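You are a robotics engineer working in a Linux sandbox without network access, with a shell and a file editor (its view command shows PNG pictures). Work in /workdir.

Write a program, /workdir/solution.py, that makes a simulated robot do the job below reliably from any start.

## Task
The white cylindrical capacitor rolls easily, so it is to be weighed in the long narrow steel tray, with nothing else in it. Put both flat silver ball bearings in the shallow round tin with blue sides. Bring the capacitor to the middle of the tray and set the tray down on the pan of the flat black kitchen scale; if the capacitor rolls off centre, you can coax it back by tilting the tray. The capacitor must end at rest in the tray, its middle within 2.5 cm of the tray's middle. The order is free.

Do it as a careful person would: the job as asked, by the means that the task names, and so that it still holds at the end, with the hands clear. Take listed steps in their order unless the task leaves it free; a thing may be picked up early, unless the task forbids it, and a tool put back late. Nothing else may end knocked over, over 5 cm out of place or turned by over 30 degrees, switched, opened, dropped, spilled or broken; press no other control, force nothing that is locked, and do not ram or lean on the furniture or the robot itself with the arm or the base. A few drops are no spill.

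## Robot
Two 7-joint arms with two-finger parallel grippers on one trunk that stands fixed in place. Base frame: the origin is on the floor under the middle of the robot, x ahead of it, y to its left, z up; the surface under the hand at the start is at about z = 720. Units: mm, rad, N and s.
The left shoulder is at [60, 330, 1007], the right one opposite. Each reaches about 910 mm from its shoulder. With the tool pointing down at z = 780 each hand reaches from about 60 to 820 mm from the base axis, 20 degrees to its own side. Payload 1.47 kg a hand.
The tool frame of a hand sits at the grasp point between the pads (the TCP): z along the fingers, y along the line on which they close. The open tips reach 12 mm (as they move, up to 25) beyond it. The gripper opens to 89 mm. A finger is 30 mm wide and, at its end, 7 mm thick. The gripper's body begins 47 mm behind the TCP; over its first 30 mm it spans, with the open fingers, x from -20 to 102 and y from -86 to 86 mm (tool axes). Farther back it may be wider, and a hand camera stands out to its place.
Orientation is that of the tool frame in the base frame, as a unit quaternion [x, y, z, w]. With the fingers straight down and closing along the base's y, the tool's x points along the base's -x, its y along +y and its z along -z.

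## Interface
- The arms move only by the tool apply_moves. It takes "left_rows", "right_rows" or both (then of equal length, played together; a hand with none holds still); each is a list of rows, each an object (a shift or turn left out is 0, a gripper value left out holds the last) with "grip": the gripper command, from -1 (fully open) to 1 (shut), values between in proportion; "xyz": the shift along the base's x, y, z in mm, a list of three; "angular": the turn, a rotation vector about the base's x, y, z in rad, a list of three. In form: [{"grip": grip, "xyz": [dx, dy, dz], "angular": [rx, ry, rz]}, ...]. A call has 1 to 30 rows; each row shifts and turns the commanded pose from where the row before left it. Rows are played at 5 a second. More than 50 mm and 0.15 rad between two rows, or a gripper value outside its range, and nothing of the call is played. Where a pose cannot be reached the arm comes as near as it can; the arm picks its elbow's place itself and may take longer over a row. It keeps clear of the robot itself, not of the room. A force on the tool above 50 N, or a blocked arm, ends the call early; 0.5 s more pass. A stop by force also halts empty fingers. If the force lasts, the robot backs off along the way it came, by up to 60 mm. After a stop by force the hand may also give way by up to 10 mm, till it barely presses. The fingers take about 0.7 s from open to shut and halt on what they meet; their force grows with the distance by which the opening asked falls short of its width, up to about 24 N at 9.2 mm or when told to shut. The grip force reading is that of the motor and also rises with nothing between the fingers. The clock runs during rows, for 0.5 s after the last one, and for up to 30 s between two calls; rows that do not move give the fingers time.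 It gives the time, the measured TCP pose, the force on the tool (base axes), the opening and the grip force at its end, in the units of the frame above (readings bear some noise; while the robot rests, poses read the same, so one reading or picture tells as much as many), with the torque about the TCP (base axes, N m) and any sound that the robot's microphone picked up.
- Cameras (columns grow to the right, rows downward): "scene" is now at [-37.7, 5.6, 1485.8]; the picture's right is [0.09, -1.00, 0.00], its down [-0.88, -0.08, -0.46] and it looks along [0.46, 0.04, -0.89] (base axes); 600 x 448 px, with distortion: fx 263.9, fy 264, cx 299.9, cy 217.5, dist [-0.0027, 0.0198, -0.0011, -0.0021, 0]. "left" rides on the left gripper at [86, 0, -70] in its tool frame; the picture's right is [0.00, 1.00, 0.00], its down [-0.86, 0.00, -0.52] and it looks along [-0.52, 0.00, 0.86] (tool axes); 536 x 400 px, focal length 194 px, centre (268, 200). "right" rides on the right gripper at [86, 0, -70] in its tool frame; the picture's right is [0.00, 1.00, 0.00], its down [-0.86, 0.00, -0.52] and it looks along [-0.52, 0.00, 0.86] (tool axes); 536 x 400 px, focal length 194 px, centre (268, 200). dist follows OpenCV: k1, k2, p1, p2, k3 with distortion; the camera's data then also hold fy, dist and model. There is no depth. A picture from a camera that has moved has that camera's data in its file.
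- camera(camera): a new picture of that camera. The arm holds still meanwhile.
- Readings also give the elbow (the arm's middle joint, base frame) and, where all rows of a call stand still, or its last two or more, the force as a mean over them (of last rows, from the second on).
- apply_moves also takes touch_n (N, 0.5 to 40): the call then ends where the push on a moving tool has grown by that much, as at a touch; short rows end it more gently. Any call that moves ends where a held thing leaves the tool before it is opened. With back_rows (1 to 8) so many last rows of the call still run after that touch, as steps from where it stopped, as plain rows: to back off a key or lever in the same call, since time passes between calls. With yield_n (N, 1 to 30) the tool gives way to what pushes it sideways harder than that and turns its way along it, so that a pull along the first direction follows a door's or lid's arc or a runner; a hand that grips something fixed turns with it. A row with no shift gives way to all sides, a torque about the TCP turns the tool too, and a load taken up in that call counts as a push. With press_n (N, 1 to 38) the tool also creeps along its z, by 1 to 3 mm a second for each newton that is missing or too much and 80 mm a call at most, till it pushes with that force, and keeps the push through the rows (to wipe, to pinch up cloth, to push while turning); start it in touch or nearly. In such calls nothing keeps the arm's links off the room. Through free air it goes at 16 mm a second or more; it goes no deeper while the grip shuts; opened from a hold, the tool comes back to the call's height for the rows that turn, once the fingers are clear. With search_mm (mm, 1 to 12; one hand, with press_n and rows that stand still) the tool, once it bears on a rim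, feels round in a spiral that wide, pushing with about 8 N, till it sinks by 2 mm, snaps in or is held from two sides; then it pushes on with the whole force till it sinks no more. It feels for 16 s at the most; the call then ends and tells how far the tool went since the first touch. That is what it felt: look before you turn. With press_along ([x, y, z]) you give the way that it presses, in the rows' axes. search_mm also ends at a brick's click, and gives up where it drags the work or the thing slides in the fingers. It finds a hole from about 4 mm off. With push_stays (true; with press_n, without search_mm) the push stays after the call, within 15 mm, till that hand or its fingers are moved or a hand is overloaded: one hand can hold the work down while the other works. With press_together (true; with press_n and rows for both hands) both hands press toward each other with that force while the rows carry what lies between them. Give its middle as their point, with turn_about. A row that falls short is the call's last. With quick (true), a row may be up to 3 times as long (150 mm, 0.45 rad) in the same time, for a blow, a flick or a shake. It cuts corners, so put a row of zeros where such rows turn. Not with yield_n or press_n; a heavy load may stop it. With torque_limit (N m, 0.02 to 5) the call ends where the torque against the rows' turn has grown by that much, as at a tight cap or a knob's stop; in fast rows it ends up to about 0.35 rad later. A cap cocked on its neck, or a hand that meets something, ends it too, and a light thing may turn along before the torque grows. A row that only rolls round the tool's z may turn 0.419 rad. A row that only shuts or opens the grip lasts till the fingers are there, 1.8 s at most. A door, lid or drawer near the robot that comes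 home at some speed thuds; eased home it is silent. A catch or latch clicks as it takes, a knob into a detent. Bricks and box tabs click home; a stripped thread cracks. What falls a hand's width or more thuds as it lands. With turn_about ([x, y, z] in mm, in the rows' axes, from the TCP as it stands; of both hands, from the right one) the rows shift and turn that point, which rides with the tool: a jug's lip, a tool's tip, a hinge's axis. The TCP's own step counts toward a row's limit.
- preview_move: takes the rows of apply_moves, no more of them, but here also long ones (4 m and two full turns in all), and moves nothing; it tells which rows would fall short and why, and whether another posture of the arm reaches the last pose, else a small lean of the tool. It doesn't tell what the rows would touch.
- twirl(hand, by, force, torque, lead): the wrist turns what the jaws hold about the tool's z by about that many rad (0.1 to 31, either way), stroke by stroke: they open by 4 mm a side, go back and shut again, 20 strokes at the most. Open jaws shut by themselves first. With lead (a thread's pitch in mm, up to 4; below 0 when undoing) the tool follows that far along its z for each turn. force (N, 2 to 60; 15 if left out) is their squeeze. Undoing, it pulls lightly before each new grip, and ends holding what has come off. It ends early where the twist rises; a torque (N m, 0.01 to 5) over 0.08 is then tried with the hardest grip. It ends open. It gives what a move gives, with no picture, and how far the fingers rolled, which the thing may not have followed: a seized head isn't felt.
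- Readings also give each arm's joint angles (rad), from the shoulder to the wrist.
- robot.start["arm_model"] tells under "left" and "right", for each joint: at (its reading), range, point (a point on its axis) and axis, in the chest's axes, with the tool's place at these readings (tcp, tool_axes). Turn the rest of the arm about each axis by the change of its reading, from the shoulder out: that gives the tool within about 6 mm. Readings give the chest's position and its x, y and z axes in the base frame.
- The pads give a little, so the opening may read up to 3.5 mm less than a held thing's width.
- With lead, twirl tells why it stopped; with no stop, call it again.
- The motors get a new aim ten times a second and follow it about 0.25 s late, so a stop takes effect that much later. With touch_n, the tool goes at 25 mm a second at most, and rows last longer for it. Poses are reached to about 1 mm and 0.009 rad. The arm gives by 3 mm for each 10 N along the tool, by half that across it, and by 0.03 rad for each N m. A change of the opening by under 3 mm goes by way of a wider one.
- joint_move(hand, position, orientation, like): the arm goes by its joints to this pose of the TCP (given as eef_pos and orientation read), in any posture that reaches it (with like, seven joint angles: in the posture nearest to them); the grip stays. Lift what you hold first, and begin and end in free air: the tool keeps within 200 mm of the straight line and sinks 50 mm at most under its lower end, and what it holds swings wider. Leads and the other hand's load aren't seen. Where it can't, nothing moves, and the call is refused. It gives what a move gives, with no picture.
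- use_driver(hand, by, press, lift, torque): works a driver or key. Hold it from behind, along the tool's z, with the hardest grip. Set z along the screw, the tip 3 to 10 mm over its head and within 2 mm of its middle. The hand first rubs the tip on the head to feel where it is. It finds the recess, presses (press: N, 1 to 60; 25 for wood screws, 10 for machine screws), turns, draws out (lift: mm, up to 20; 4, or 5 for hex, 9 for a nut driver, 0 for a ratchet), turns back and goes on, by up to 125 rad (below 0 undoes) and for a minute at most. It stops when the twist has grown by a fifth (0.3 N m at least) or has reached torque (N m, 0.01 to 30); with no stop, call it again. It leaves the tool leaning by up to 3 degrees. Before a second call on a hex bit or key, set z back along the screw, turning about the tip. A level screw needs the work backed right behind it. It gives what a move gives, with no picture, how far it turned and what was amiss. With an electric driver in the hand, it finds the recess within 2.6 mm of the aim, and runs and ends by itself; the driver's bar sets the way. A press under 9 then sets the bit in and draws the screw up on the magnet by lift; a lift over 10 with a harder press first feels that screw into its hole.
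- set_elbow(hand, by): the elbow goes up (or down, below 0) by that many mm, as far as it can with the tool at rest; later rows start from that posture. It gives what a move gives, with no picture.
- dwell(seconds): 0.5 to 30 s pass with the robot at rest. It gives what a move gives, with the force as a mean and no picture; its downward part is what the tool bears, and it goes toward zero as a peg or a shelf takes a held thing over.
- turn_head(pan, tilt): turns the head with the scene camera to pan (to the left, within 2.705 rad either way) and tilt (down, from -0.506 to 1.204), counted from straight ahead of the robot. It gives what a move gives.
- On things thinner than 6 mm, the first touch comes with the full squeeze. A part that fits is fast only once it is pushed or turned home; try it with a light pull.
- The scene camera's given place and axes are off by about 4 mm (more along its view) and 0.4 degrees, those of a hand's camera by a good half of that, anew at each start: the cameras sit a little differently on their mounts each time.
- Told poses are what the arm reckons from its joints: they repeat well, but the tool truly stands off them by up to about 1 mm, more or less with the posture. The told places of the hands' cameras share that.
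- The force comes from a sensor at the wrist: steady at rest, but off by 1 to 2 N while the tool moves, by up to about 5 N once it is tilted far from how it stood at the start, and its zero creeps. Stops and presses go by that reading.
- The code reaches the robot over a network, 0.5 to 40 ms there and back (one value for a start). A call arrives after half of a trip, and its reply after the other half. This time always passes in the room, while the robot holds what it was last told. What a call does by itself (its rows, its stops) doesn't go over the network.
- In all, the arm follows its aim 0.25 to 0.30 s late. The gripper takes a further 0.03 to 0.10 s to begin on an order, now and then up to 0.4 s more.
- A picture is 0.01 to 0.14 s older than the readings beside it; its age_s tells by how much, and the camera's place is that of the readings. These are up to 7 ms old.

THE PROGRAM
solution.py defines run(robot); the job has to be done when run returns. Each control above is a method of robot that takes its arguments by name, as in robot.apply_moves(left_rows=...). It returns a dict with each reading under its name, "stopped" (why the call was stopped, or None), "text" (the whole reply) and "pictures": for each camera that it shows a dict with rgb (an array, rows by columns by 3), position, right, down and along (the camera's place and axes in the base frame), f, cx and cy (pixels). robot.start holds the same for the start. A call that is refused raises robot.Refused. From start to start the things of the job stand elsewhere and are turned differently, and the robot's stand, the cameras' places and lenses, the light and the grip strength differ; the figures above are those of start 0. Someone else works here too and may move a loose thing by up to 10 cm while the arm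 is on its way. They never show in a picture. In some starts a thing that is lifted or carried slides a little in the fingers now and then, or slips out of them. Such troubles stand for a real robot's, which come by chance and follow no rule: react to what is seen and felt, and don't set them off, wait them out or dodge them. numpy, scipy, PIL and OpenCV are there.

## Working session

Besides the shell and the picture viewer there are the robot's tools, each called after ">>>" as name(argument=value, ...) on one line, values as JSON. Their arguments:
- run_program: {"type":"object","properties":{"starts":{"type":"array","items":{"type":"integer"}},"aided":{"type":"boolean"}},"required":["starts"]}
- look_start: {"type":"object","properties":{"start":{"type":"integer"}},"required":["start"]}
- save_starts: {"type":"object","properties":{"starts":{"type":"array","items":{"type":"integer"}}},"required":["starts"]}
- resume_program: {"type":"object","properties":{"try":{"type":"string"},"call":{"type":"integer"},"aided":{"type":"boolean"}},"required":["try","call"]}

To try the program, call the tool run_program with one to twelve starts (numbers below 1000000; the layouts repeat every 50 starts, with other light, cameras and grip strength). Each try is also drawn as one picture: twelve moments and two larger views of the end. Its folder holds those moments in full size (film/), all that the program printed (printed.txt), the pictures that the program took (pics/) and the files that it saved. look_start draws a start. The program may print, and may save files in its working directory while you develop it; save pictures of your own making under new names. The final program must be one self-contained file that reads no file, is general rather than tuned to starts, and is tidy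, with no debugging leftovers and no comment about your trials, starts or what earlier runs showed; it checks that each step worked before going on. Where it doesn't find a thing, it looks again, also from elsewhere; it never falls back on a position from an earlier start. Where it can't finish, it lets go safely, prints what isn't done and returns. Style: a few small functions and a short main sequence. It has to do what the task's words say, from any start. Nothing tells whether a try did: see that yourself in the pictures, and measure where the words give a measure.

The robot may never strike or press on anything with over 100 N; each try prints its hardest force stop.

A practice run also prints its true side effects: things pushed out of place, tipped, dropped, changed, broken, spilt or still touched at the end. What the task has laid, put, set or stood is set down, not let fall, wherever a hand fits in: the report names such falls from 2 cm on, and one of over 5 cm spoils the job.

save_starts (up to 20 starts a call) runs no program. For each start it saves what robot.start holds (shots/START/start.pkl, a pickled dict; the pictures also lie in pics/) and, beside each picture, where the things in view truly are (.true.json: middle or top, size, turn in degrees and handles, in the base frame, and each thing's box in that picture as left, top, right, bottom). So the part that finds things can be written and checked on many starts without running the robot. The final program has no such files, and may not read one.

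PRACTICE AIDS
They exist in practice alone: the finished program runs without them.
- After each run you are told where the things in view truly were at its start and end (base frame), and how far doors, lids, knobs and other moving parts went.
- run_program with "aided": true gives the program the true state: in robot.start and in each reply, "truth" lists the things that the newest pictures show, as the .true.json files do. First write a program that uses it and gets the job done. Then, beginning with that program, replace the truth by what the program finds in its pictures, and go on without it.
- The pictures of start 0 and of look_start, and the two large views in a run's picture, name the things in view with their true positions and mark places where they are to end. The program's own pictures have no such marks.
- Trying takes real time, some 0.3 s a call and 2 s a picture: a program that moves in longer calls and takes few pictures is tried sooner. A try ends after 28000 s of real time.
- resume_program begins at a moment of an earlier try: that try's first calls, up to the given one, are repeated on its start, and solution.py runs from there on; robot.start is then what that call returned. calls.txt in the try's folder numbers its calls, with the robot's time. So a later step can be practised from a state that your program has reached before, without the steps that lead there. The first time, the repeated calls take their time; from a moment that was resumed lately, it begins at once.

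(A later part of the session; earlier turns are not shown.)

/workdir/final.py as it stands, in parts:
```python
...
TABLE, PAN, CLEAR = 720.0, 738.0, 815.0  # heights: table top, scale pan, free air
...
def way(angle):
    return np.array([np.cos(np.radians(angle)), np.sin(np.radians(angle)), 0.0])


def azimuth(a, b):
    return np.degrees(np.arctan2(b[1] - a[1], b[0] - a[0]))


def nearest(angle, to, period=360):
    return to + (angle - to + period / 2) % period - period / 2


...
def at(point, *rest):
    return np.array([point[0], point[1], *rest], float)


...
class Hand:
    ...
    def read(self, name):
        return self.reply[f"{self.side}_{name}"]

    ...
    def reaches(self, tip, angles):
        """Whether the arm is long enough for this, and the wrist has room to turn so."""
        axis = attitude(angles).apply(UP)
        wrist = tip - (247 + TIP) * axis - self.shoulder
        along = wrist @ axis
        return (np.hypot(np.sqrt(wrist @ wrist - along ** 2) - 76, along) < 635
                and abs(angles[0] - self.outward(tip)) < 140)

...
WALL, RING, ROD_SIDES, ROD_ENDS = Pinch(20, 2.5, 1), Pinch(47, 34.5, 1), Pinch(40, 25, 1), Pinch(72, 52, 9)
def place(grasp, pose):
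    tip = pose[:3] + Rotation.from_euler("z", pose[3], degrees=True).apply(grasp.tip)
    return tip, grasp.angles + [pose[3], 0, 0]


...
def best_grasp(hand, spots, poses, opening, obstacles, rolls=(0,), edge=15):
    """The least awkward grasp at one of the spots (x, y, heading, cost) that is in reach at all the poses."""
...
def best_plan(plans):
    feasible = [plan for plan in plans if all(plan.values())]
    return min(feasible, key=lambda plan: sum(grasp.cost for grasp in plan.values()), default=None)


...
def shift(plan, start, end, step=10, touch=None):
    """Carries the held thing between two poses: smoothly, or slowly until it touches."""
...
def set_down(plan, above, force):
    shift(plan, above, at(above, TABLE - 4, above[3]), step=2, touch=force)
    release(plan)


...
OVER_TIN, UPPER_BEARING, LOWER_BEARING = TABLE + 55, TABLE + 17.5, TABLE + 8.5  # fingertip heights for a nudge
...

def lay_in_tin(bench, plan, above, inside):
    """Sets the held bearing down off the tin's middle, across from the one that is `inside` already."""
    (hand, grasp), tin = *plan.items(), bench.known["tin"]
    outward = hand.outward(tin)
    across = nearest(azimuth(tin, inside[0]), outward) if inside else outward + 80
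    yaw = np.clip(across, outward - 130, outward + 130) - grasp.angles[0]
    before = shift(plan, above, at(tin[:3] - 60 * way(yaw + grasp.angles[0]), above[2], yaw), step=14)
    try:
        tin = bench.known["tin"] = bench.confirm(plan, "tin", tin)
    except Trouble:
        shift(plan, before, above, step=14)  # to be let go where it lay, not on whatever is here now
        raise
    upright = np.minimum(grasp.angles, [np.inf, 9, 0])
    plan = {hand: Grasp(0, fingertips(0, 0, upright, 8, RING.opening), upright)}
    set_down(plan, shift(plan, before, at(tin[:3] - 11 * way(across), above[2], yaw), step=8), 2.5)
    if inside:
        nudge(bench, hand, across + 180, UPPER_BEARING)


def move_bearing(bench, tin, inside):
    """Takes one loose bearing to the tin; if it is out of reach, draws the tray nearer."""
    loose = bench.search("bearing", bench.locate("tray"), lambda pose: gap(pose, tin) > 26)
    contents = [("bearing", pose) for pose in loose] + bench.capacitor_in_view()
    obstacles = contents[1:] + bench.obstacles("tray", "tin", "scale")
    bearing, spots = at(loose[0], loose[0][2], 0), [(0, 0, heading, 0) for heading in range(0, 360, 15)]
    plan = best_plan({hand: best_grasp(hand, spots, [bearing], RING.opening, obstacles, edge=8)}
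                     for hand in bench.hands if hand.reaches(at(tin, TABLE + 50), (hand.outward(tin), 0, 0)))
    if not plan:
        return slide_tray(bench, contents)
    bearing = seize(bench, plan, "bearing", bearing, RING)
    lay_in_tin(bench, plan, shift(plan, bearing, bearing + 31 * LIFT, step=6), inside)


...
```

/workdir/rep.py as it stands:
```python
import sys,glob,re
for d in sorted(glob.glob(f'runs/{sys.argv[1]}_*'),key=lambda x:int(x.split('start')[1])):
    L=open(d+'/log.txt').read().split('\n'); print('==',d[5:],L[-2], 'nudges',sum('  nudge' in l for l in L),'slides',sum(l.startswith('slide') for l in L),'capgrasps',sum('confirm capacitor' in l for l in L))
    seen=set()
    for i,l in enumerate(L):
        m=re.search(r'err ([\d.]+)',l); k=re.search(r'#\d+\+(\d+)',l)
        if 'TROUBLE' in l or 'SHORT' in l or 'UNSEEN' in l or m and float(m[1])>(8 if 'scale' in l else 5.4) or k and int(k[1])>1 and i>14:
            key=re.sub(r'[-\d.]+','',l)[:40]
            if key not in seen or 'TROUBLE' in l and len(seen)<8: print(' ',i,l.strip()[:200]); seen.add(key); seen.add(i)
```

```bash
cd /workdir && python3 - <<'E'
s=open('final.py').read()
old=s[s.index('def lay_in_tin('):s.index('    try:\n        tin = bench.known["tin"] = bench.confirm')]
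new='''def laying(hand, tin, inside):
    """The way across the tin to the other bearing's place, and the hand's heading: as nearly that way as it turns."""
    outward = hand.outward(tin)
    across = nearest(azimuth(tin, inside[0]), outward) if inside else outward + 80
    return across, np.clip(across, outward - 130, outward + 130)


def lay_in_tin(bench, plan, above, inside):
    """Looks at the tin once more, and sets the held bearing down in it, across from one that is `inside` already."""
    (hand, grasp), tin = *plan.items(), bench.known["tin"]
    across, heading = laying(hand, tin, inside)
    stops = [at(tin[:3] - 60 * way(facing), above[2], facing - grasp.angles[0])
             for facing in np.linspace(heading, hand.outward(tin), 14)]
    before = shift(plan, above, next((stop for stop in stops if hand.reaches(*place(grasp, stop))), stops[-1]), step=14)
'''
s=s.replace(old,new)
s=s.replace('''    set_down(plan, shift(plan, before, at(tin[:3] - 11 * way(across), above[2], yaw), step=8), 2.5)
''','''    goal = at(tin[:3] - 11 * way(across), above[2], heading - grasp.angles[0])
    set_down(plan, shift(plan, before, goal, step=8), 2.5)
''')
s=s.replace('''    plan = best_plan({hand: best_grasp(hand, spots, [bearing], RING.opening, obstacles, edge=8)}
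                     for hand in bench.hands if hand.reaches(at(tin, TABLE + 50), (hand.outward(tin), 0, 0)))
''','''    hands = [hand for hand in bench.hands
             if all(hand.reaches(at(tin, OVER_TIN), (laying(hand, tin, inside)[1], lean, 0)) for lean in (0, 12))]
    plan = best_plan({hand: best_grasp(hand, spots, [bearing], RING.opening, obstacles, edge=8)} for hand in hands)
''')
open('final.py','w').write(s)
E
diff final_v5.py final.py; awk 'length>120' final.py; cat final.py dbg.py > solution.py
```

```text
571,573c571,572
< def lay_in_tin(bench, plan, above, inside):
<     """Sets the held bearing down off the tin's middle, across from the one that is `inside` already."""
<     (hand, grasp), tin = *plan.items(), bench.known["tin"]
---
> def laying(hand, tin, inside):
>     """The way across the tin to the other bearing's place, and the hand's heading: as nearly that way as it turns."""
576,577c575,584
<     yaw = np.clip(across, outward - 130, outward + 130) - grasp.angles[0]
<     before = shift(plan, above, at(tin[:3] - 60 * way(yaw + grasp.angles[0]), above[2], yaw), step=14)
---
>     return across, np.clip(across, outward - 130, outward + 130)
> 
> 
> def lay_in_tin(bench, plan, above, inside):
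>     """Looks at the tin once more, and sets the held bearing down in it, across from one that is `inside` already."""
>     (hand, grasp), tin = *plan.items(), bench.known["tin"]
>     across, heading = laying(hand, tin, inside)
>     stops = [at(tin[:3] - 60 * way(facing), above[2], facing - grasp.angles[0])
>              for facing in np.linspace(heading, hand.outward(tin), 14)]
>     before = shift(plan, above, next((stop for stop in stops if hand.reaches(*place(grasp, stop))), stops[-1]), step=14)
585c592,593
<     set_down(plan, shift(plan, before, at(tin[:3] - 11 * way(across), above[2], yaw), step=8), 2.5)
---
>     goal = at(tin[:3] - 11 * way(across), above[2], heading - grasp.angles[0])
>     set_down(plan, shift(plan, before, goal, step=8), 2.5)
596,597c604,606
<     plan = best_plan({hand: best_grasp(hand, spots, [bearing], RING.opening, obstacles, edge=8)}
<                      for hand in bench.hands if hand.reaches(at(tin, TABLE + 50), (hand.outward(tin), 0, 0)))
---
>     hands = [hand for hand in bench.hands
>              if all(hand.reaches(at(tin, OVER_TIN), (laying(hand, tin, inside)[1], lean, 0)) for lean in (0, 12))]
>     plan = best_plan({hand: best_grasp(hand, spots, [bearing], RING.opening, obstacles, edge=8)} for hand in hands)
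```

>>> run_program(starts=[40,42,47,34], aided=true)

```text
start 40: the program ran to its end; ended at 375 s after 215 calls; force stops 0; side effects: none; picture: runs/042_start40/film.png
truly, at the start (base frame, mm): ball bearing middle [747.0, 65.0, 727.0], turned 104.0 degrees; shallow liner tin middle [559.0, 164.0, 731.0], turned -134.0 degrees; ball bearing middle [762.0, 7.0, 727.0], turned 104.0 degrees; new fan capacitor middle [708.0, 180.0, 734.0], turned 104.0 degrees; steel iron tray top [742.0, 84.0, 722.0], turned 104.0 degrees; steel iron tray middle [742.0, 84.0, 727.0], turned 104.0 degrees; kitchen scale pan top [752.0, -170.0, 738.0], turned 90.0 degrees; motor shell middle [370.0, -110.0, 734.0], turned 90.0 degrees; steel varnish cup middle [585.0, -130.0, 751.0], turned 90.0 degrees; fan rotor middle [370.0, 269.0, 743.0], turned 90.0 degrees; open varnish tin middle [585.0, -240.0, 763.0], turned 90.0 degrees; rewound round stator middle [370.0, 30.0, 738.0], turned 90.0 degrees; fibre slot wedge middle [558.0, 239.0, 721.0], turned 104.0 degrees; fibre slot wedge middle [596.0, 239.0, 721.0], turned 88.0 degrees; wiping rag middle [584.0, 23.0, 723.0], its own corners [[645.0, -41.0, 723.0], [634.0, 88.0, 723.0], [526.0, 85.0, 724.0], [537.0, -44.0, 723.0]], 100% lying open; paint brush middle [370.0, -350.0, 728.0], turned -180.0 degrees
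truly, at the end (base frame, mm): ball bearing middle [551.0, 143.0, 729.0], turned -173.0 degrees; shallow liner tin middle [558.0, 161.0, 731.0], turned -133.0 degrees; ball bearing middle [566.0, 177.0, 729.0], turned 19.0 degrees; new fan capacitor middle [761.0, -166.0, 753.0], turned 99.0 degrees; steel iron tray top [754.0, -167.0, 740.0], turned 99.0 degrees; steel iron tray middle [754.0, -167.0, 745.0], turned 99.0 degrees; kitchen scale pan top [752.0, -170.0, 738.0], turned 90.0 degrees; insulation film square middle [595.0, 406.0, 720.0], its own corners [[604.0, 392.0, 720.0], [609.0, 415.0, 720.0], [586.0, 420.0, 720.0], [581.0, 398.0, 720.0]], 100% lying open; insulation film square middle [595.0, 370.0, 720.0], its own corners [[600.0, 354.0, 720.0], [611.0, 374.0, 720.0], [590.0, 386.0, 720.0], [579.0, 366.0, 720.0]], 100% lying open; insulation film square middle [557.0, 414.0, 720.0], its own corners [[574.0, 412.0, 720.0], [559.0, 430.0, 720.0], [540.0, 416.0, 720.0], [555.0, 398.0, 720.0]], 100% lying open; insulation film square middle [557.0, 378.0, 720.0], its own corners [[572.0, 372.0, 720.0], [564.0, 393.0, 720.0], [542.0, 384.0, 720.0], [550.0, 363.0, 720.0]], 100% lying open; insulation film square middle [595.0, 442.0, 720.0], its own corners [[608.0, 431.0, 720.0], [606.0, 454.0, 720.0], [582.0, 453.0, 720.0], [584.0, 430.0, 720.0]], 100% lying open; insulation film square middle [557.0, 450.0, 720.0], its own corners [[573.0, 453.0, 720.0], [554.0, 466.0, 720.0], [541.0, 447.0, 720.0], [560.0, 434.0, 720.0]], 100% lying open; open varnish tin middle [585.0, -240.0, 763.0], turned 90.0 degrees; fibre slot wedge middle [596.0, 239.0, 721.0], turned 88.0 degrees; fibre slot wedge middle [558.0, 239.0, 721.0], turned 104.0 degrees
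truly, parts that move: kitchen scale tare button slides from 0 (shut) to 2 (open) mm: -0 at the start, -0 to -0 on the way, -0 at the end
Done.

start 42: the program ran to its end; ended at 499 s after 281 calls; force stops 0; side effects: none; picture: runs/042_start42/film.png
truly, at the start (base frame, mm): ball bearing middle [791.0, 23.0, 727.0], turned 110.0 degrees; shallow liner tin middle [547.0, 107.0, 731.0], turned 123.0 degrees; ball bearing middle [811.0, -33.0, 727.0], turned 110.0 degrees; new fan capacitor middle [741.0, 134.0, 734.0], turned 110.0 degrees; steel iron tray top [784.0, 42.0, 722.0], turned 110.0 degrees; steel iron tray middle [784.0, 42.0, 727.0], turned 110.0 degrees; kitchen scale pan top [702.0, -220.0, 738.0], turned 90.0 degrees; fan rotor middle [320.0, 219.0, 743.0], turned 90.0 degrees; steel varnish cup middle [535.0, -180.0, 751.0], turned 90.0 degrees; fibre slot wedge middle [508.0, 189.0, 721.0], turned 104.0 degrees; motor shell middle [320.0, -160.0, 734.0], turned 90.0 degrees; open varnish tin middle [535.0, -290.0, 763.0], turned 90.0 degrees; rewound round stator middle [320.0, -20.0, 738.0], turned 90.0 degrees; wiping rag middle [534.0, -27.0, 723.0], its own corners [[595.0, -91.0, 723.0], [584.0, 38.0, 723.0], [476.0, 35.0, 724.0], [487.0, -94.0, 723.0]], 100% lying open; insulation film square middle [507.0, 328.0, 720.0], its own corners [[522.0, 322.0, 720.0], [514.0, 343.0, 720.0], [492.0, 334.0, 720.0], [500.0, 313.0, 720.0]], 100% lying open; insulation film square middle [545.0, 320.0, 720.0], its own corners [[550.0, 304.0, 720.0], [561.0, 324.0, 720.0], [540.0, 336.0, 720.0], [529.0, 316.0, 720.0]], 100% lying open
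truly, at the end (base frame, mm): ball bearing middle [538.0, 88.0, 729.0], turned -161.0 degrees; shallow liner tin middle [546.0, 105.0, 731.0], turned 123.0 degrees; ball bearing middle [556.0, 120.0, 729.0], turned 7.0 degrees; new fan capacitor middle [704.0, -214.0, 753.0], turned 97.0 degrees; steel iron tray top [700.0, -217.0, 740.0], turned 90.0 degrees; steel iron tray middle [700.0, -217.0, 745.0], turned 90.0 degrees; kitchen scale pan top [702.0, -220.0, 738.0], turned 90.0 degrees; open varnish tin middle [535.0, -290.0, 763.0], turned 90.0 degrees; insulation film square middle [545.0, 392.0, 720.0], its own corners [[558.0, 381.0, 720.0], [556.0, 404.0, 720.0], [532.0, 403.0, 720.0], [534.0, 380.0, 720.0]], 100% lying open; insulation film square middle [545.0, 356.0, 720.0], its own corners [[554.0, 342.0, 720.0], [559.0, 365.0, 720.0], [536.0, 370.0, 720.0], [531.0, 348.0, 720.0]], 100% lying open; insulation film square middle [507.0, 400.0, 720.0], its own corners [[523.0, 403.0, 720.0], [504.0, 416.0, 720.0], [491.0, 397.0, 720.0], [510.0, 384.0, 720.0]], 100% lying open; insulation film square middle [507.0, 364.0, 720.0], its own corners [[524.0, 362.0, 720.0], [509.0, 380.0, 720.0], [490.0, 366.0, 720.0], [505.0, 348.0, 720.0]], 100% lying open; insulation film square middle [545.0, 320.0, 720.0], its own corners [[550.0, 304.0, 720.0], [561.0, 324.0, 720.0], [540.0, 336.0, 720.0], [529.0, 316.0, 720.0]], 100% lying open; insulation film square middle [507.0, 328.0, 720.0], its own corners [[522.0, 322.0, 720.0], [514.0, 343.0, 720.0], [492.0, 334.0, 720.0], [500.0, 313.0, 720.0]], 100% lying open; bearing cup middle [615.0, 528.0, 728.0], turned 90.0 degrees; pressboard terminal plate middle [710.0, -420.0, 722.0], turned 90.0 degrees
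truly, parts that move: kitchen scale tare button slides from 0 (shut) to 2 (open) mm: -0 at the start, -0 to -0 on the way, -0 at the end
tray_on_scale: the fingers lost their hold
Done.

start 47: the program ran to its end; ended at 467 s after 264 calls; force stops 0; side effects: none; picture: runs/042_start47/film.png
truly, at the start (base frame, mm): ball bearing middle [826.0, 49.0, 727.0], turned 101.0 degrees; shallow liner tin middle [525.0, 96.0, 731.0], turned 12.0 degrees; ball bearing middle [837.0, -10.0, 727.0], turned 101.0 degrees; new fan capacitor middle [795.0, 166.0, 734.0], turned 101.0 degrees; steel iron tray top [822.0, 68.0, 722.0], turned 101.0 degrees; steel iron tray middle [822.0, 68.0, 727.0], turned 101.0 degrees; kitchen scale pan top [752.0, -220.0, 738.0], turned 90.0 degrees; fan rotor middle [370.0, 219.0, 743.0], turned 90.0 degrees; motor shell middle [370.0, -160.0, 734.0], turned 90.0 degrees; steel varnish cup middle [585.0, -180.0, 751.0], turned 90.0 degrees; open varnish tin middle [585.0, -290.0, 763.0], turned 90.0 degrees; rewound round stator middle [370.0, -20.0, 738.0], turned 90.0 degrees; insulation film square middle [557.0, 328.0, 720.0], its own corners [[572.0, 322.0, 720.0], [564.0, 343.0, 720.0], [542.0, 335.0, 720.0], [550.0, 313.0, 720.0]], 100% lying open; insulation film square middle [595.0, 320.0, 720.0], its own corners [[600.0, 304.0, 720.0], [611.0, 324.0, 720.0], [590.0, 336.0, 720.0], [579.0, 316.0, 720.0]], 100% lying open; insulation film square middle [557.0, 364.0, 720.0], its own corners [[573.0, 363.0, 720.0], [559.0, 381.0, 720.0], [540.0, 366.0, 720.0], [554.0, 348.0, 720.0]], 100% lying open; wiping rag middle [584.0, -27.0, 723.0], its own corners [[645.0, -90.0, 723.0], [634.0, 38.0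, 723.0], [526.0, 35.0, 724.0], [537.0, -93.0, 723.0]], 100% lying open
truly, at the end (base frame, mm): ball bearing middle [515.0, 77.0, 729.0], turned 177.0 degrees; shallow liner tin middle [523.0, 94.0, 731.0], turned 13.0 degrees; ball bearing middle [532.0, 110.0, 729.0], turned 5.0 degrees; new fan capacitor middle [753.0, -217.0, 752.0], turned 110.0 degrees; steel iron tray top [753.0, -217.0, 740.0], turned 110.0 degrees; steel iron tray middle [753.0, -217.0, 745.0], turned 110.0 degrees; kitchen scale pan top [752.0, -220.0, 738.0], turned 90.0 degrees; open varnish tin middle [585.0, -290.0, 763.0], turned 90.0 degrees; insulation film square middle [595.0, 392.0, 720.0], its own corners [[608.0, 382.0, 720.0], [606.0, 405.0, 720.0], [582.0, 403.0, 720.0], [584.0, 380.0, 720.0]], 100% lying open; insulation film square middle [557.0, 400.0, 720.0], its own corners [[573.0, 403.0, 720.0], [554.0, 417.0, 720.0], [541.0, 397.0, 720.0], [559.0, 384.0, 720.0]], 100% lying open; insulation film square middle [595.0, 356.0, 720.0], its own corners [[604.0, 342.0, 720.0], [609.0, 365.0, 720.0], [586.0, 370.0, 720.0], [581.0, 348.0, 720.0]], 100% lying open; insulation film square middle [557.0, 364.0, 720.0], its own corners [[573.0, 363.0, 720.0], [559.0, 381.0, 720.0], [540.0, 366.0, 720.0], [554.0, 348.0, 720.0]], 100% lying open; insulation film square middle [557.0, 328.0, 720.0], its own corners [[572.0, 322.0, 720.0], [564.0, 343.0, 720.0], [542.0, 335.0, 720.0], [550.0, 313.0, 720.0]], 100% lying open; insulation film square middle [595.0, 320.0, 720.0], its own corners [[600.0, 304.0, 720.0], [611.0, 324.0, 720.0], [590.0, 336.0, 720.0], [579.0, 316.0, 720.0]], 100% lying open; bearing cup middle [665.0, 528.0, 728.0], turned 90.0 degrees; pressboard terminal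 plate middle [760.0, -420.0, 722.0], turned 90.0 degrees
truly, parts that move: kitchen scale tare button slides from 0 (shut) to 2 (open) mm: -0 at the start, -0 to -0 on the way, -0 at the end; vice jaw slides from 0 (shut) to 80 (open) mm: 0 at the start, 0 to 0 on the way, 0 at the end
Done.

start 34: the program ran to its end; ended at 467 s after 269 calls; force stops 0; side effects: none; picture: runs/042_start34/film.png
truly, at the start (base frame, mm): ball bearing middle [672.0, -22.0, 727.0], turned 95.0 degrees; shallow liner tin middle [468.0, 78.0, 731.0], turned -93.0 degrees; ball bearing middle [676.0, -81.0, 727.0], turned 95.0 degrees; new fan capacitor middle [653.0, 98.0, 734.0], turned 95.0 degrees; steel iron tray top [670.0, -2.0, 722.0], turned 95.0 degrees; steel iron tray middle [670.0, -2.0, 727.0], turned 95.0 degrees; kitchen scale pan top [702.0, -270.0, 738.0], turned 90.0 degrees; steel varnish cup middle [535.0, -230.0, 751.0], turned 90.0 degrees; open varnish tin middle [535.0, -340.0, 763.0], turned 90.0 degrees; insulation film square middle [545.0, 270.0, 720.0], its own corners [[550.0, 254.0, 720.0], [561.0, 274.0, 720.0], [540.0, 286.0, 720.0], [529.0, 266.0, 720.0]], 100% lying open; insulation film square middle [545.0, 306.0, 720.0], its own corners [[554.0, 292.0, 720.0], [559.0, 315.0, 720.0], [536.0, 320.0, 720.0], [531.0, 298.0, 720.0]], 100% lying open; insulation film square middle [507.0, 278.0, 720.0], its own corners [[522.0, 272.0, 720.0], [514.0, 293.0, 720.0], [492.0, 285.0, 720.0], [500.0, 263.0, 720.0]], 100% lying open; fibre slot wedge middle [565.0, 135.0, 721.0], turned 80.0 degrees; fibre slot wedge middle [546.0, 139.0, 721.0], turned 88.0 degrees; insulation film square middle [545.0, 342.0, 720.0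], its own corners [[558.0, 332.0, 720.0], [556.0, 355.0, 720.0], [532.0, 353.0, 720.0], [534.0, 330.0, 720.0]], 100% lying open; insulation film square middle [507.0, 314.0, 720.0], its own corners [[523.0, 313.0, 720.0], [509.0, 331.0, 720.0], [490.0, 316.0, 720.0], [505.0, 298.0, 720.0]], 100% lying open
truly, at the end (base frame, mm): ball bearing middle [481.0, 61.0, 729.0], turned -176.0 degrees; shallow liner tin middle [469.0, 76.0, 731.0], turned -93.0 degrees; ball bearing middle [459.0, 90.0, 729.0], turned 27.0 degrees; new fan capacitor middle [704.0, -267.0, 753.0], turned 99.0 degrees; steel iron tray top [703.0, -266.0, 740.0], turned 99.0 degrees; steel iron tray middle [703.0, -266.0, 745.0], turned 99.0 degrees; kitchen scale pan top [702.0, -270.0, 738.0], turned 90.0 degrees; open varnish tin middle [535.0, -340.0, 763.0], turned 90.0 degrees; bearing cup middle [615.0, 478.0, 728.0], turned 90.0 degrees; insulation film square middle [545.0, 342.0, 720.0], its own corners [[558.0, 332.0, 720.0], [556.0, 355.0, 720.0], [532.0, 353.0, 720.0], [534.0, 330.0, 720.0]], 100% lying open; insulation film square middle [507.0, 350.0, 720.0], its own corners [[523.0, 353.0, 720.0], [504.0, 367.0, 720.0], [491.0, 347.0, 720.0], [509.0, 334.0, 720.0]], 100% lying open; insulation film square middle [545.0, 306.0, 720.0], its own corners [[554.0, 292.0, 720.0], [559.0, 315.0, 720.0], [536.0, 320.0, 720.0], [531.0, 298.0, 720.0]], 100% lying open; insulation film square middle [507.0, 314.0, 720.0], its own corners [[523.0, 313.0, 720.0], [509.0, 331.0, 720.0], [490.0, 316.0, 720.0], [505.0, 298.0, 720.0]], 100% lying open; small motor rotor middle [731.0, 404.0, 740.0], turned 152.0 degrees; wooden tool handle middle [647.0, 536.0, 733.0], turned -168.0 degrees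; purple slot pick middle [577.0, 551.0, 730.0], turned -175.0 degrees
truly, parts that move: kitchen scale tare button slides from 0 (shut) to 2 (open) mm: -0 at the start, -0 to -0 on the way, -0 at the end
tray_on_scale: stopped in row 12 (left hand): the held thing left the tool; the commanded pose is now the measured one
Done.
```

```bash
cd /workdir && python3 rep.py 042; for d in runs/042_*; do echo $d; grep -B1 -A3 'confirm tin' $d/log.txt | grep  'true\|confirm\|release\|nudge' | cut -c1-150; done
```

```text
== 042_start34 cpu 65 pictures 62 nudges 2 slides 0 capgrasps 1
  6 search tray #12+1 [670,-7.5,720,-85.5] err 5.5
  57 TROUBLE tray_on_scale Trouble('stopped in row 12 (left hand): the held thing left the tool; the commanded pose is now the measured o
== 042_start40 cpu 53 pictures 52 nudges 2 slides 0 capgrasps 1
== 042_start42 cpu 72 pictures 63 nudges 2 slides 1 capgrasps 1
  57 TROUBLE tray_on_scale Trouble('the fingers lost their hold')
  63 search tray #42+1 [765.2,-36.7,729,103.4] err 6.1
  66 confirm tray #44 [764.7,-40.2,729,103.4] err 9.4
== 042_start47 cpu 64 pictures 62 nudges 2 slides 1 capgrasps 2
runs/042_start34
      true 24 {'bearing': '[503,27,760,0,0] [676,-81,727,0,0]', 'capacitor': '[650,98,734,95,0]'}
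    confirm tin #24 [468.5,78.5,720,0] err 0.7
  release right [470.5,75.3,724.8] w 34.4 fz 0.2
      true 25 {'bearing': '[475,69,729,0,0] [676,-81,727,0,0]'}
      true 30 {'bearing': '[481,61,729,0,0] [433,123,760,0,1]'}
    confirm tin #30 [470,75.5,720,0] err 1.1
  release right [467.6,78.6,734.3] w 34.4 fz 0.4
  nudge right 128 737.5
runs/042_start40
      true 21 {'bearing': '[529,110,757,0,2] [762,7,727,0,0]', 'capacitor': '[705,179,734,104,0]'}
    confirm tin #21 [559.5,162.5,720,0] err 1.6
  release left [557.6,159.3,728.8] w 34.6 fz 0.1
      true 22 {'bearing': '[555,152,729,0,0] [762,7,727,0,0]'}
      true 27 {'bearing': '[551,143,729,0,0] [583,214,760,0,0]'}
    confirm tin #27 [558,160,720,0] err 1.0
  release left [559.9,163.9,739.7] w 35.0 fz -0.4
  nudge left 65 737.5
runs/042_start42
      true 21 {'bearing': '[514,58,759,0,0] [811,-33,727,0,0]', 'capacitor': '[738,133,734,110,0]'}
    confirm tin #21 [548,106.5,720,0] err 1.1
  release left [545.1,103,731.1] w 34.8 fz 0.1
      true 22 {'bearing': '[543,98,729,0,0] [811,-33,727,0,0]'}
      true 27 {'bearing': '[538,88,729,0,0] [516,156,761,0,1]'}
    confirm tin #27 [545.5,104,720,0] err 1.1
  release right [550.7,107.5,743.7] w 34.8 fz 0.2
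  nudge right 63 737.5
runs/042_start47
      true 23 {'bearing': '[490,46,759,0,0] [837,-10,727,0,0]', 'capacitor': '[792,165,734,101,0]'}
    confirm tin #23 [526.5,95,720,0] err 1.8
  release left [524,92,733.6] w 34.8 fz -0.1
      true 24 {'bearing': '[520,86,729,0,0] [837,-10,727,0,0]'}
      true 34 {'bearing': '[515,77,729,0,0] [553,148,760,0,0]'}
    confirm tin #34 [523.5,93,720,0] err 1.1
  release left [525.5,96.4,738.6] w 34.5 fz -0.2
  nudge left 62 737.5
```

>>> run_program(starts=[130,131,132,135,136,137,138,139,141,145,146,148], aided=true)

```text
start 130: the program ran to its end; ended at 412 s after 242 calls; force stops 0; side effects: none; picture: runs/043_start130/film.png
truly, at the start (base frame, mm): ball bearing middle [678.0, 52.0, 727.0], turned 103.0 degrees; shallow liner tin middle [454.0, 114.0, 731.0], turned 166.0 degrees; ball bearing middle [691.0, -7.0, 727.0], turned 103.0 degrees; new fan capacitor middle [642.0, 168.0, 734.0], turned 103.0 degrees; steel iron tray top [673.0, 71.0, 722.0], turned 103.0 degrees; steel iron tray middle [673.0, 71.0, 727.0], turned 103.0 degrees; kitchen scale pan top [702.0, -220.0, 738.0], turned 90.0 degrees; steel varnish cup middle [535.0, -180.0, 751.0], turned 90.0 degrees; fibre slot wedge middle [565.0, 185.0, 721.0], turned 80.0 degrees; fibre slot wedge middle [546.0, 189.0, 721.0], turned 88.0 degrees; insulation film square middle [545.0, 320.0, 720.0], its own corners [[550.0, 304.0, 720.0], [561.0, 324.0, 720.0], [540.0, 336.0, 720.0], [529.0, 316.0, 720.0]], 100% lying open; fibre slot wedge middle [527.0, 185.0, 721.0], turned 96.0 degrees; open varnish tin middle [535.0, -290.0, 763.0], turned 90.0 degrees; fibre slot wedge middle [508.0, 189.0, 721.0], turned 104.0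 degrees; insulation film square middle [545.0, 356.0, 720.0], its own corners [[554.0, 342.0, 720.0], [559.0, 365.0, 720.0], [536.0, 370.0, 720.0], [531.0, 348.0, 720.0]], 100% lying open; insulation film square middle [507.0, 328.0, 720.0], its own corners [[522.0, 322.0, 720.0], [514.0, 343.0, 720.0], [492.0, 335.0, 720.0], [500.0, 313.0, 720.0]], 100% lying open
truly, at the end (base frame, mm): ball bearing middle [443.0, 96.0, 729.0], turned -179.0 degrees; shallow liner tin middle [453.0, 112.0, 731.0], turned 165.0 degrees; ball bearing middle [464.0, 127.0, 729.0], turned 6.0 degrees; new fan capacitor middle [707.0, -216.0, 753.0], turned 91.0 degrees; steel iron tray top [701.0, -217.0, 740.0], turned 90.0 degrees; steel iron tray middle [701.0, -217.0, 745.0], turned 90.0 degrees; kitchen scale pan top [702.0, -220.0, 738.0], turned 90.0 degrees; open varnish tin middle [535.0, -290.0, 763.0], turned 90.0 degrees; insulation film square middle [545.0, 392.0, 720.0], its own corners [[558.0, 382.0, 720.0], [556.0, 405.0, 720.0], [532.0, 403.0, 720.0], [534.0, 380.0, 720.0]], 100% lying open; insulation film square middle [545.0, 356.0, 720.0], its own corners [[554.0, 342.0, 720.0], [559.0, 365.0, 720.0], [536.0, 370.0, 720.0], [531.0, 348.0, 720.0]], 100% lying open; insulation film square middle [507.0, 400.0, 720.0], its own corners [[523.0, 403.0, 720.0], [504.0, 417.0, 720.0], [491.0, 397.0, 720.0], [509.0, 384.0, 720.0]], 100% lying open; insulation film square middle [507.0, 364.0, 720.0], its own corners [[523.0, 363.0, 720.0], [509.0, 381.0, 720.0], [490.0, 366.0, 720.0], [504.0, 348.0, 720.0]], 100% lying open; insulation film square middle [545.0, 320.0, 720.0], its own corners [[550.0, 304.0, 720.0], [561.0, 324.0, 720.0], [540.0, 336.0, 720.0],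 [529.0, 316.0, 720.0]], 100% lying open; insulation film square middle [507.0, 328.0, 720.0], its own corners [[522.0, 322.0, 720.0], [514.0, 343.0, 720.0], [492.0, 335.0, 720.0], [500.0, 313.0, 720.0]], 100% lying open; bearing cup middle [615.0, 528.0, 728.0], turned 90.0 degrees; pressboard terminal plate middle [710.0, -420.0, 722.0], turned 90.0 degrees
truly, parts that move: kitchen scale tare button slides from 0 (shut) to 2 (open) mm: -0 at the start, -0 to -0 on the way, -0 at the end
Done.

start 131: the program ran to its end; ended at 470 s after 260 calls; force stops 0; side effects: none; picture: runs/043_start131/film.png
truly, at the start (base frame, mm): ball bearing middle [806.0, 80.0, 727.0], turned 130.0 degrees; shallow liner tin middle [493.0, 118.0, 731.0], turned -19.0 degrees; ball bearing middle [844.0, 34.0, 727.0], turned 130.0 degrees; new fan capacitor middle [722.0, 167.0, 734.0], turned 130.0 degrees; steel iron tray top [793.0, 95.0, 722.0], turned 130.0 degrees; steel iron tray middle [793.0, 95.0, 727.0], turned 130.0 degrees; kitchen scale pan top [752.0, -220.0, 738.0], turned 90.0 degrees; steel varnish cup middle [585.0, -180.0, 751.0], turned 90.0 degrees; motor shell middle [370.0, -160.0, 734.0], turned 90.0 degrees; fan rotor middle [370.0, 219.0, 743.0], turned 90.0 degrees; open varnish tin middle [585.0, -290.0, 763.0], turned 90.0 degrees; wiping rag middle [584.0, -27.0, 723.0], its own corners [[645.0, -91.0, 723.0], [634.0, 38.0, 723.0], [526.0, 35.0, 724.0], [537.0, -94.0, 723.0]], 100% lying open; rewound round stator middle [370.0, -20.0, 738.0], turned 90.0 degrees; fibre slot wedge middle [558.0, 189.0, 721.0], turned 104.0 degrees; fibre slot wedge middle [577.0, 185.0, 721.0], turned 96.0 degrees; fibre slot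 wedge middle [596.0, 189.0, 721.0], turned 88.0 degrees
truly, at the end (base frame, mm): ball bearing middle [486.0, 101.0, 729.0], turned -160.0 degrees; shallow liner tin middle [495.0, 117.0, 731.0], turned -20.0 degrees; ball bearing middle [504.0, 131.0, 729.0], turned -32.0 degrees; new fan capacitor middle [752.0, -220.0, 753.0], turned 110.0 degrees; steel iron tray top [753.0, -219.0, 740.0], turned 110.0 degrees; steel iron tray middle [753.0, -219.0, 745.0], turned 110.0 degrees; kitchen scale pan top [752.0, -220.0, 738.0], turned 90.0 degrees; open varnish tin middle [585.0, -290.0, 763.0], turned 90.0 degrees; insulation film square middle [595.0, 392.0, 720.0], its own corners [[608.0, 381.0, 720.0], [606.0, 404.0, 720.0], [582.0, 403.0, 720.0], [584.0, 380.0, 720.0]], 100% lying open; insulation film square middle [557.0, 400.0, 720.0], its own corners [[573.0, 403.0, 720.0], [554.0, 416.0, 720.0], [541.0, 397.0, 720.0], [560.0, 384.0, 720.0]], 100% lying open; insulation film square middle [595.0, 356.0, 720.0], its own corners [[604.0, 342.0, 720.0], [609.0, 365.0, 720.0], [586.0, 370.0, 720.0], [581.0, 348.0, 720.0]], 100% lying open; insulation film square middle [557.0, 364.0, 720.0], its own corners [[574.0, 362.0, 720.0], [559.0, 380.0, 720.0], [540.0, 366.0, 720.0], [555.0, 348.0, 720.0]], 100% lying open; insulation film square middle [557.0, 328.0, 720.0], its own corners [[572.0, 322.0, 720.0], [564.0, 343.0, 720.0], [542.0, 334.0, 720.0], [550.0, 313.0, 720.0]], 100% lying open; insulation film square middle [595.0, 320.0, 720.0], its own corners [[600.0, 304.0, 720.0], [611.0, 324.0, 720.0], [590.0, 336.0, 720.0], [579.0, 316.0, 720.0]], 100% lying open; bearing cup middle [665.0, 528.0, 728.0], turned 90.0 degrees; pressboard terminal plate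 middle [760.0, -420.0, 722.0], turned 90.0 degrees
truly, parts that move: kitchen scale tare button slides from 0 (shut) to 2 (open) mm: -0 at the start, -0 to -0 on the way, -0 at the end; vice jaw slides from 0 (shut) to 80 (open) mm: 0 at the start, 0 to 0 on the way, 0 at the end
Done.

start 132: the program ran to its end; ended at 474 s after 269 calls; force stops 0; side effects: none; picture: runs/043_start132/film.png
truly, at the start (base frame, mm): ball bearing middle [728.0, 43.0, 727.0], turned 102.0 degrees; shallow liner tin middle [497.0, 86.0, 731.0], turned -84.0 degrees; ball bearing middle [741.0, -15.0, 727.0], turned 102.0 degrees; new fan capacitor middle [694.0, 160.0, 734.0], turned 102.0 degrees; steel iron tray top [724.0, 63.0, 722.0], turned 102.0 degrees; steel iron tray middle [724.0, 63.0, 727.0], turned 102.0 degrees; kitchen scale pan top [752.0, -270.0, 738.0], turned 90.0 degrees; steel varnish cup middle [585.0, -230.0, 751.0], turned 90.0 degrees; wiping rag middle [584.0, -77.0, 723.0], its own corners [[645.0, -141.0, 723.0], [634.0, -12.0, 723.0], [526.0, -15.0, 724.0], [537.0, -144.0, 723.0]], 100% lying open; insulation film square middle [557.0, 278.0, 720.0], its own corners [[572.0, 272.0, 720.0], [564.0, 293.0, 720.0], [542.0, 284.0, 720.0], [550.0, 263.0, 720.0]], 100% lying open; fan rotor middle [370.0, 169.0, 743.0], turned 90.0 degrees; insulation film square middle [557.0, 314.0, 720.0], its own corners [[574.0, 312.0, 720.0], [559.0, 330.0, 720.0], [540.0, 316.0, 720.0], [555.0, 298.0, 720.0]], 100% lying open; insulation film square middle [595.0, 270.0, 720.0], its own corners [[600.0, 254.0, 720.0], [611.0, 274.0, 720.0], [590.0, 286.0, 720.0], [579.0, 266.0, 720.0]], 100% lying open; motor shell middle [370.0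, -210.0, 734.0], turned 90.0 degrees; rewound round stator middle [370.0, -70.0, 738.0], turned 90.0 degrees; insulation film square middle [557.0, 350.0, 720.0], its own corners [[573.0, 353.0, 720.0], [554.0, 366.0, 720.0], [541.0, 347.0, 720.0], [560.0, 334.0, 720.0]], 100% lying open
truly, at the end (base frame, mm): ball bearing middle [485.0, 71.0, 729.0], turned 173.0 degrees; shallow liner tin middle [497.0, 85.0, 731.0], turned -86.0 degrees; ball bearing middle [509.0, 97.0, 729.0], turned -9.0 degrees; new fan capacitor middle [751.0, -271.0, 753.0], turned 110.0 degrees; steel iron tray top [752.0, -270.0, 740.0], turned 110.0 degrees; steel iron tray middle [752.0, -270.0, 745.0], turned 110.0 degrees; kitchen scale pan top [752.0, -270.0, 738.0], turned 90.0 degrees; open varnish tin middle [585.0, -340.0, 763.0], turned 90.0 degrees; insulation film square middle [595.0, 342.0, 720.0], its own corners [[608.0, 331.0, 720.0], [606.0, 354.0, 720.0], [582.0, 353.0, 720.0], [584.0, 330.0, 720.0]], 100% lying open; insulation film square middle [557.0, 350.0, 720.0], its own corners [[573.0, 353.0, 720.0], [554.0, 366.0, 720.0], [541.0, 347.0, 720.0], [560.0, 334.0, 720.0]], 100% lying open; bearing cup middle [665.0, 478.0, 728.0], turned 90.0 degrees; insulation film square middle [557.0, 314.0, 720.0], its own corners [[574.0, 312.0, 720.0], [559.0, 330.0, 720.0], [540.0, 316.0, 720.0], [555.0, 298.0, 720.0]], 100% lying open; insulation film square middle [595.0, 306.0, 720.0], its own corners [[604.0, 292.0, 720.0], [609.0, 315.0, 720.0], [586.0, 320.0, 720.0], [581.0, 298.0, 720.0]], 100% lying open; steel varnish cup middle [585.0, -230.0, 751.0], turned 90.0 degrees; insulation film square middle [557.0, 278.0, 720.0], its own corners [[572.0, 272.0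, 720.0], [564.0, 293.0, 720.0], [542.0, 284.0, 720.0], [550.0, 263.0, 720.0]], 100% lying open; insulation film square middle [595.0, 270.0, 720.0], its own corners [[600.0, 254.0, 720.0], [611.0, 274.0, 720.0], [590.0, 286.0, 720.0], [579.0, 266.0, 720.0]], 100% lying open
truly, parts that move: boost knob turns from 0 (shut) to 160 (open) degrees: 0 at the start, 0 to 0 on the way, 0 at the end; kitchen scale tare button slides from 0 (shut) to 2 (open) mm: -0 at the start, -0 to -0 on the way, -0 at the end; vice jaw slides from 0 (shut) to 80 (open) mm: 0 at the start, 0 to 0 on the way, 0 at the end
Done.

start 135: the program ran to its end; ended at 565 s after 328 calls; force stops 0; side effects: none; picture: runs/043_start135/film.png
truly, at the start (base frame, mm): ball bearing middle [728.0, 50.0, 727.0], turned 93.0 degrees; shallow liner tin middle [587.0, 150.0, 731.0], turned 112.0 degrees; ball bearing middle [731.0, -10.0, 727.0], turned 93.0 degrees; new fan capacitor middle [713.0, 171.0, 734.0], turned 93.0 degrees; steel iron tray top [727.0, 70.0, 722.0], turned 93.0 degrees; steel iron tray middle [727.0, 70.0, 727.0], turned 93.0 degrees; kitchen scale pan top [702.0, -170.0, 738.0], turned 90.0 degrees; open varnish tin middle [535.0, -240.0, 763.0], turned 90.0 degrees; steel varnish cup middle [535.0, -130.0, 751.0], turned 90.0 degrees; kitchen scale middle [720.0, -170.0, 729.0], turned 90.0 degrees; fan rotor middle [320.0, 269.0, 743.0], turned 90.0 degrees; wiping rag middle [534.0, 23.0, 723.0], its own corners [[595.0, -40.0, 723.0], [584.0, 88.0, 723.0], [476.0, 85.0, 724.0], [487.0, -43.0, 723.0]], 100% lying open; motor shell middle [320.0, -110.0, 734.0], turned 90.0 degrees; insulation film square middle [507.0, 378.0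, 720.0], its own corners [[522.0, 372.0, 720.0], [514.0, 393.0, 720.0], [492.0, 385.0, 720.0], [500.0, 363.0, 720.0]], 100% lying open; fibre slot wedge middle [565.0, 235.0, 721.0], turned 80.0 degrees; pressboard terminal plate middle [710.0, -370.0, 722.0], turned 90.0 degrees
truly, at the end (base frame, mm): ball bearing middle [579.0, 130.0, 729.0], turned -171.0 degrees; shallow liner tin middle [586.0, 147.0, 731.0], turned 112.0 degrees; ball bearing middle [593.0, 163.0, 729.0], turned 10.0 degrees; new fan capacitor middle [702.0, -167.0, 752.0], turned 89.0 degrees; steel iron tray top [703.0, -167.0, 740.0], turned 90.0 degrees; steel iron tray middle [703.0, -167.0, 745.0], turned 90.0 degrees; kitchen scale pan top [702.0, -170.0, 738.0], turned 90.0 degrees; insulation film square middle [545.0, 406.0, 720.0], its own corners [[554.0, 392.0, 720.0], [559.0, 415.0, 720.0], [536.0, 420.0, 720.0], [531.0, 398.0, 720.0]], 100% lying open; insulation film square middle [545.0, 370.0, 720.0], its own corners [[550.0, 354.0, 720.0], [561.0, 374.0, 720.0], [540.0, 386.0, 720.0], [529.0, 366.0, 720.0]], 100% lying open; insulation film square middle [545.0, 442.0, 720.0], its own corners [[558.0, 432.0, 720.0], [556.0, 455.0, 720.0], [532.0, 453.0, 720.0], [534.0, 430.0, 720.0]], 100% lying open; insulation film square middle [507.0, 414.0, 720.0], its own corners [[523.0, 413.0, 720.0], [509.0, 431.0, 720.0], [490.0, 416.0, 720.0], [504.0, 398.0, 720.0]], 100% lying open; insulation film square middle [507.0, 378.0, 720.0], its own corners [[522.0, 372.0, 720.0], [514.0, 393.0, 720.0], [492.0, 385.0, 720.0], [500.0, 363.0, 720.0]], 100% lying open; insulation film square middle [507.0, 450.0, 720.0], its own corners [[523.0, 453.0, 720.0], [504.0, 467.0, 720.0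], [491.0, 447.0, 720.0], [509.0, 434.0, 720.0]], 100% lying open; open varnish tin middle [535.0, -240.0, 763.0], turned 90.0 degrees; pressboard terminal plate middle [710.0, -370.0, 722.0], turned 90.0 degrees; small motor rotor middle [731.0, 504.0, 740.0], turned 152.0 degrees
truly, parts that move: kitchen scale tare button slides from 0 (shut) to 2 (open) mm: -0 at the start, -0 to -0 on the way, -0 at the end
tray_on_scale: stopped in row 5 (left hand): the held thing left the tool; the commanded pose is now the measured one
Done.

start 136: the program ran to its end; ended at 431 s after 244 calls; force stops 0; side effects: none; picture: runs/043_start136/film.png
truly, at the start (base frame, mm): ball bearing middle [759.0, 59.0, 727.0], turned 120.0 degrees; shallow liner tin middle [552.0, 91.0, 731.0], turned -179.0 degrees; ball bearing middle [789.0, 7.0, 727.0], turned 120.0 degrees; new fan capacitor middle [690.0, 159.0, 734.0], turned 120.0 degrees; steel iron tray top [749.0, 76.0, 722.0], turned 120.0 degrees; steel iron tray middle [749.0, 76.0, 727.0], turned 120.0 degrees; kitchen scale pan top [702.0, -220.0, 738.0], turned 90.0 degrees; fibre slot wedge middle [508.0, 189.0, 721.0], turned 104.0 degrees; fibre slot wedge middle [527.0, 185.0, 721.0], turned 96.0 degrees; fan rotor middle [320.0, 219.0, 743.0], turned 90.0 degrees; fibre slot wedge middle [546.0, 189.0, 721.0], turned 88.0 degrees; fibre slot wedge middle [565.0, 185.0, 721.0], turned 80.0 degrees; insulation film square middle [507.0, 328.0, 720.0], its own corners [[522.0, 322.0, 720.0], [514.0, 343.0, 720.0], [492.0, 335.0, 720.0], [500.0, 313.0, 720.0]], 100% lying open; insulation film square middle [545.0, 320.0, 720.0], its own corners [[550.0, 304.0, 720.0], [561.0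, 324.0, 720.0], [540.0, 336.0, 720.0], [529.0, 316.0, 720.0]], 100% lying open; insulation film square middle [507.0, 364.0, 720.0], its own corners [[523.0, 363.0, 720.0], [509.0, 381.0, 720.0], [490.0, 366.0, 720.0], [504.0, 348.0, 720.0]], 100% lying open; insulation film square middle [545.0, 356.0, 720.0], its own corners [[554.0, 342.0, 720.0], [559.0, 365.0, 720.0], [536.0, 370.0, 720.0], [531.0, 348.0, 720.0]], 100% lying open
truly, at the end (base frame, mm): ball bearing middle [540.0, 75.0, 729.0], turned -169.0 degrees; shallow liner tin middle [551.0, 90.0, 731.0], turned -179.0 degrees; ball bearing middle [563.0, 104.0, 729.0], turned -1.0 degrees; new fan capacitor middle [705.0, -218.0, 752.0], turned 89.0 degrees; steel iron tray top [705.0, -218.0, 740.0], turned 90.0 degrees; steel iron tray middle [705.0, -218.0, 745.0], turned 90.0 degrees; kitchen scale pan top [702.0, -220.0, 738.0], turned 90.0 degrees; open varnish tin middle [535.0, -290.0, 763.0], turned 90.0 degrees; insulation film square middle [545.0, 392.0, 720.0], its own corners [[558.0, 382.0, 720.0], [556.0, 405.0, 720.0], [532.0, 403.0, 720.0], [534.0, 380.0, 720.0]], 100% lying open; insulation film square middle [545.0, 356.0, 720.0], its own corners [[554.0, 342.0, 720.0], [559.0, 365.0, 720.0], [536.0, 370.0, 720.0], [531.0, 348.0, 720.0]], 100% lying open; insulation film square middle [507.0, 400.0, 720.0], its own corners [[523.0, 403.0, 720.0], [504.0, 417.0, 720.0], [491.0, 397.0, 720.0], [509.0, 384.0, 720.0]], 100% lying open; insulation film square middle [507.0, 364.0, 720.0], its own corners [[523.0, 363.0, 720.0], [509.0, 381.0, 720.0], [490.0, 366.0, 720.0], [504.0, 348.0, 720.0]], 100% lying open; insulation film square middle [545.0, 320.0, 720.0], its own corners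 [[550.0, 304.0, 720.0], [561.0, 324.0, 720.0], [540.0, 336.0, 720.0], [529.0, 316.0, 720.0]], 100% lying open; insulation film square middle [507.0, 328.0, 720.0], its own corners [[522.0, 322.0, 720.0], [514.0, 343.0, 720.0], [492.0, 335.0, 720.0], [500.0, 313.0, 720.0]], 100% lying open; bearing cup middle [615.0, 528.0, 728.0], turned 90.0 degrees; pressboard terminal plate middle [710.0, -420.0, 722.0], turned 90.0 degrees
truly, parts that move: kitchen scale tare button slides from 0 (shut) to 2 (open) mm: -0 at the start, -0 to -0 on the way, -0 at the end
Done.

start 137: the program ran to its end; ended at 485 s after 284 calls; force stops 0; side effects: varnish tin was pushed out of place; picture: runs/043_start137/film.png
truly, at the start (base frame, mm): ball bearing middle [727.0, 68.0, 727.0], turned 124.0 degrees; shallow liner tin middle [429.0, 110.0, 731.0], turned 29.0 degrees; ball bearing middle [761.0, 18.0, 727.0], turned 124.0 degrees; new fan capacitor middle [652.0, 162.0, 734.0], turned 124.0 degrees; steel iron tray top [716.0, 84.0, 722.0], turned 125.0 degrees; steel iron tray middle [716.0, 84.0, 727.0], turned 125.0 degrees; kitchen scale pan top [702.0, -220.0, 738.0], turned 90.0 degrees; steel varnish cup middle [535.0, -180.0, 751.0], turned 90.0 degrees; motor shell middle [320.0, -160.0, 734.0], turned 90.0 degrees; wiping rag middle [534.0, -27.0, 723.0], its own corners [[595.0, -91.0, 723.0], [584.0, 38.0, 723.0], [476.0, 35.0, 724.0], [487.0, -94.0, 723.0]], 100% lying open; rewound round stator middle [320.0, -20.0, 738.0], turned 90.0 degrees; open varnish tin middle [535.0, -290.0, 763.0], turned 90.0 degrees; fibre slot wedge middle [508.0, 189.0, 721.0], turned 104.0 degrees; fibre slot wedge middle [527.0, 185.0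, 721.0], turned 96.0 degrees; fibre slot wedge middle [546.0, 189.0, 721.0], turned 88.0 degrees; insulation film square middle [507.0, 328.0, 720.0], its own corners [[522.0, 322.0, 720.0], [514.0, 343.0, 720.0], [492.0, 334.0, 720.0], [500.0, 313.0, 720.0]], 100% lying open
truly, at the end (base frame, mm): ball bearing middle [415.0, 95.0, 729.0], turned -169.0 degrees; shallow liner tin middle [428.0, 109.0, 731.0], turned 29.0 degrees; ball bearing middle [439.0, 121.0, 729.0], turned 19.0 degrees; new fan capacitor middle [706.0, -217.0, 753.0], turned 89.0 degrees; steel iron tray top [703.0, -217.0, 740.0], turned 90.0 degrees; steel iron tray middle [703.0, -217.0, 745.0], turned 90.0 degrees; kitchen scale pan top [702.0, -220.0, 738.0], turned 90.0 degrees; open varnish tin middle [495.0, -405.0, 763.0], turned 95.0 degrees; insulation film square middle [545.0, 392.0, 720.0], its own corners [[558.0, 381.0, 720.0], [556.0, 404.0, 720.0], [532.0, 403.0, 720.0], [534.0, 380.0, 720.0]], 100% lying open; insulation film square middle [545.0, 356.0, 720.0], its own corners [[554.0, 342.0, 720.0], [559.0, 365.0, 720.0], [536.0, 370.0, 720.0], [531.0, 348.0, 720.0]], 100% lying open; insulation film square middle [507.0, 400.0, 720.0], its own corners [[523.0, 403.0, 720.0], [504.0, 416.0, 720.0], [491.0, 397.0, 720.0], [510.0, 384.0, 720.0]], 100% lying open; insulation film square middle [507.0, 364.0, 720.0], its own corners [[524.0, 362.0, 720.0], [509.0, 380.0, 720.0], [490.0, 366.0, 720.0], [505.0, 348.0, 720.0]], 100% lying open; insulation film square middle [545.0, 320.0, 720.0], its own corners [[550.0, 304.0, 720.0], [561.0, 324.0, 720.0], [540.0, 336.0, 720.0], [529.0, 316.0, 720.0]], 100% lying open; insulation film square middle [507.0, 328.0, 720.0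], its own corners [[522.0, 322.0, 720.0], [514.0, 343.0, 720.0], [492.0, 334.0, 720.0], [500.0, 313.0, 720.0]], 100% lying open; bearing cup middle [615.0, 528.0, 728.0], turned 90.0 degrees; pressboard terminal plate middle [710.0, -420.0, 722.0], turned 90.0 degrees
truly, parts that move: kitchen scale tare button slides from 0 (shut) to 2 (open) mm: -0 at the start, -0 to -0 on the way, -0 at the end; vice jaw slides from 0 (shut) to 80 (open) mm: 0 at the start, 0 to 0 on the way, 0 at the end
bearings_in_tin: the tin is no longer where it was
Done.

start 138: the program ran to its end; ended at 413 s after 242 calls; force stops 0; side effects: none; picture: runs/043_start138/film.png
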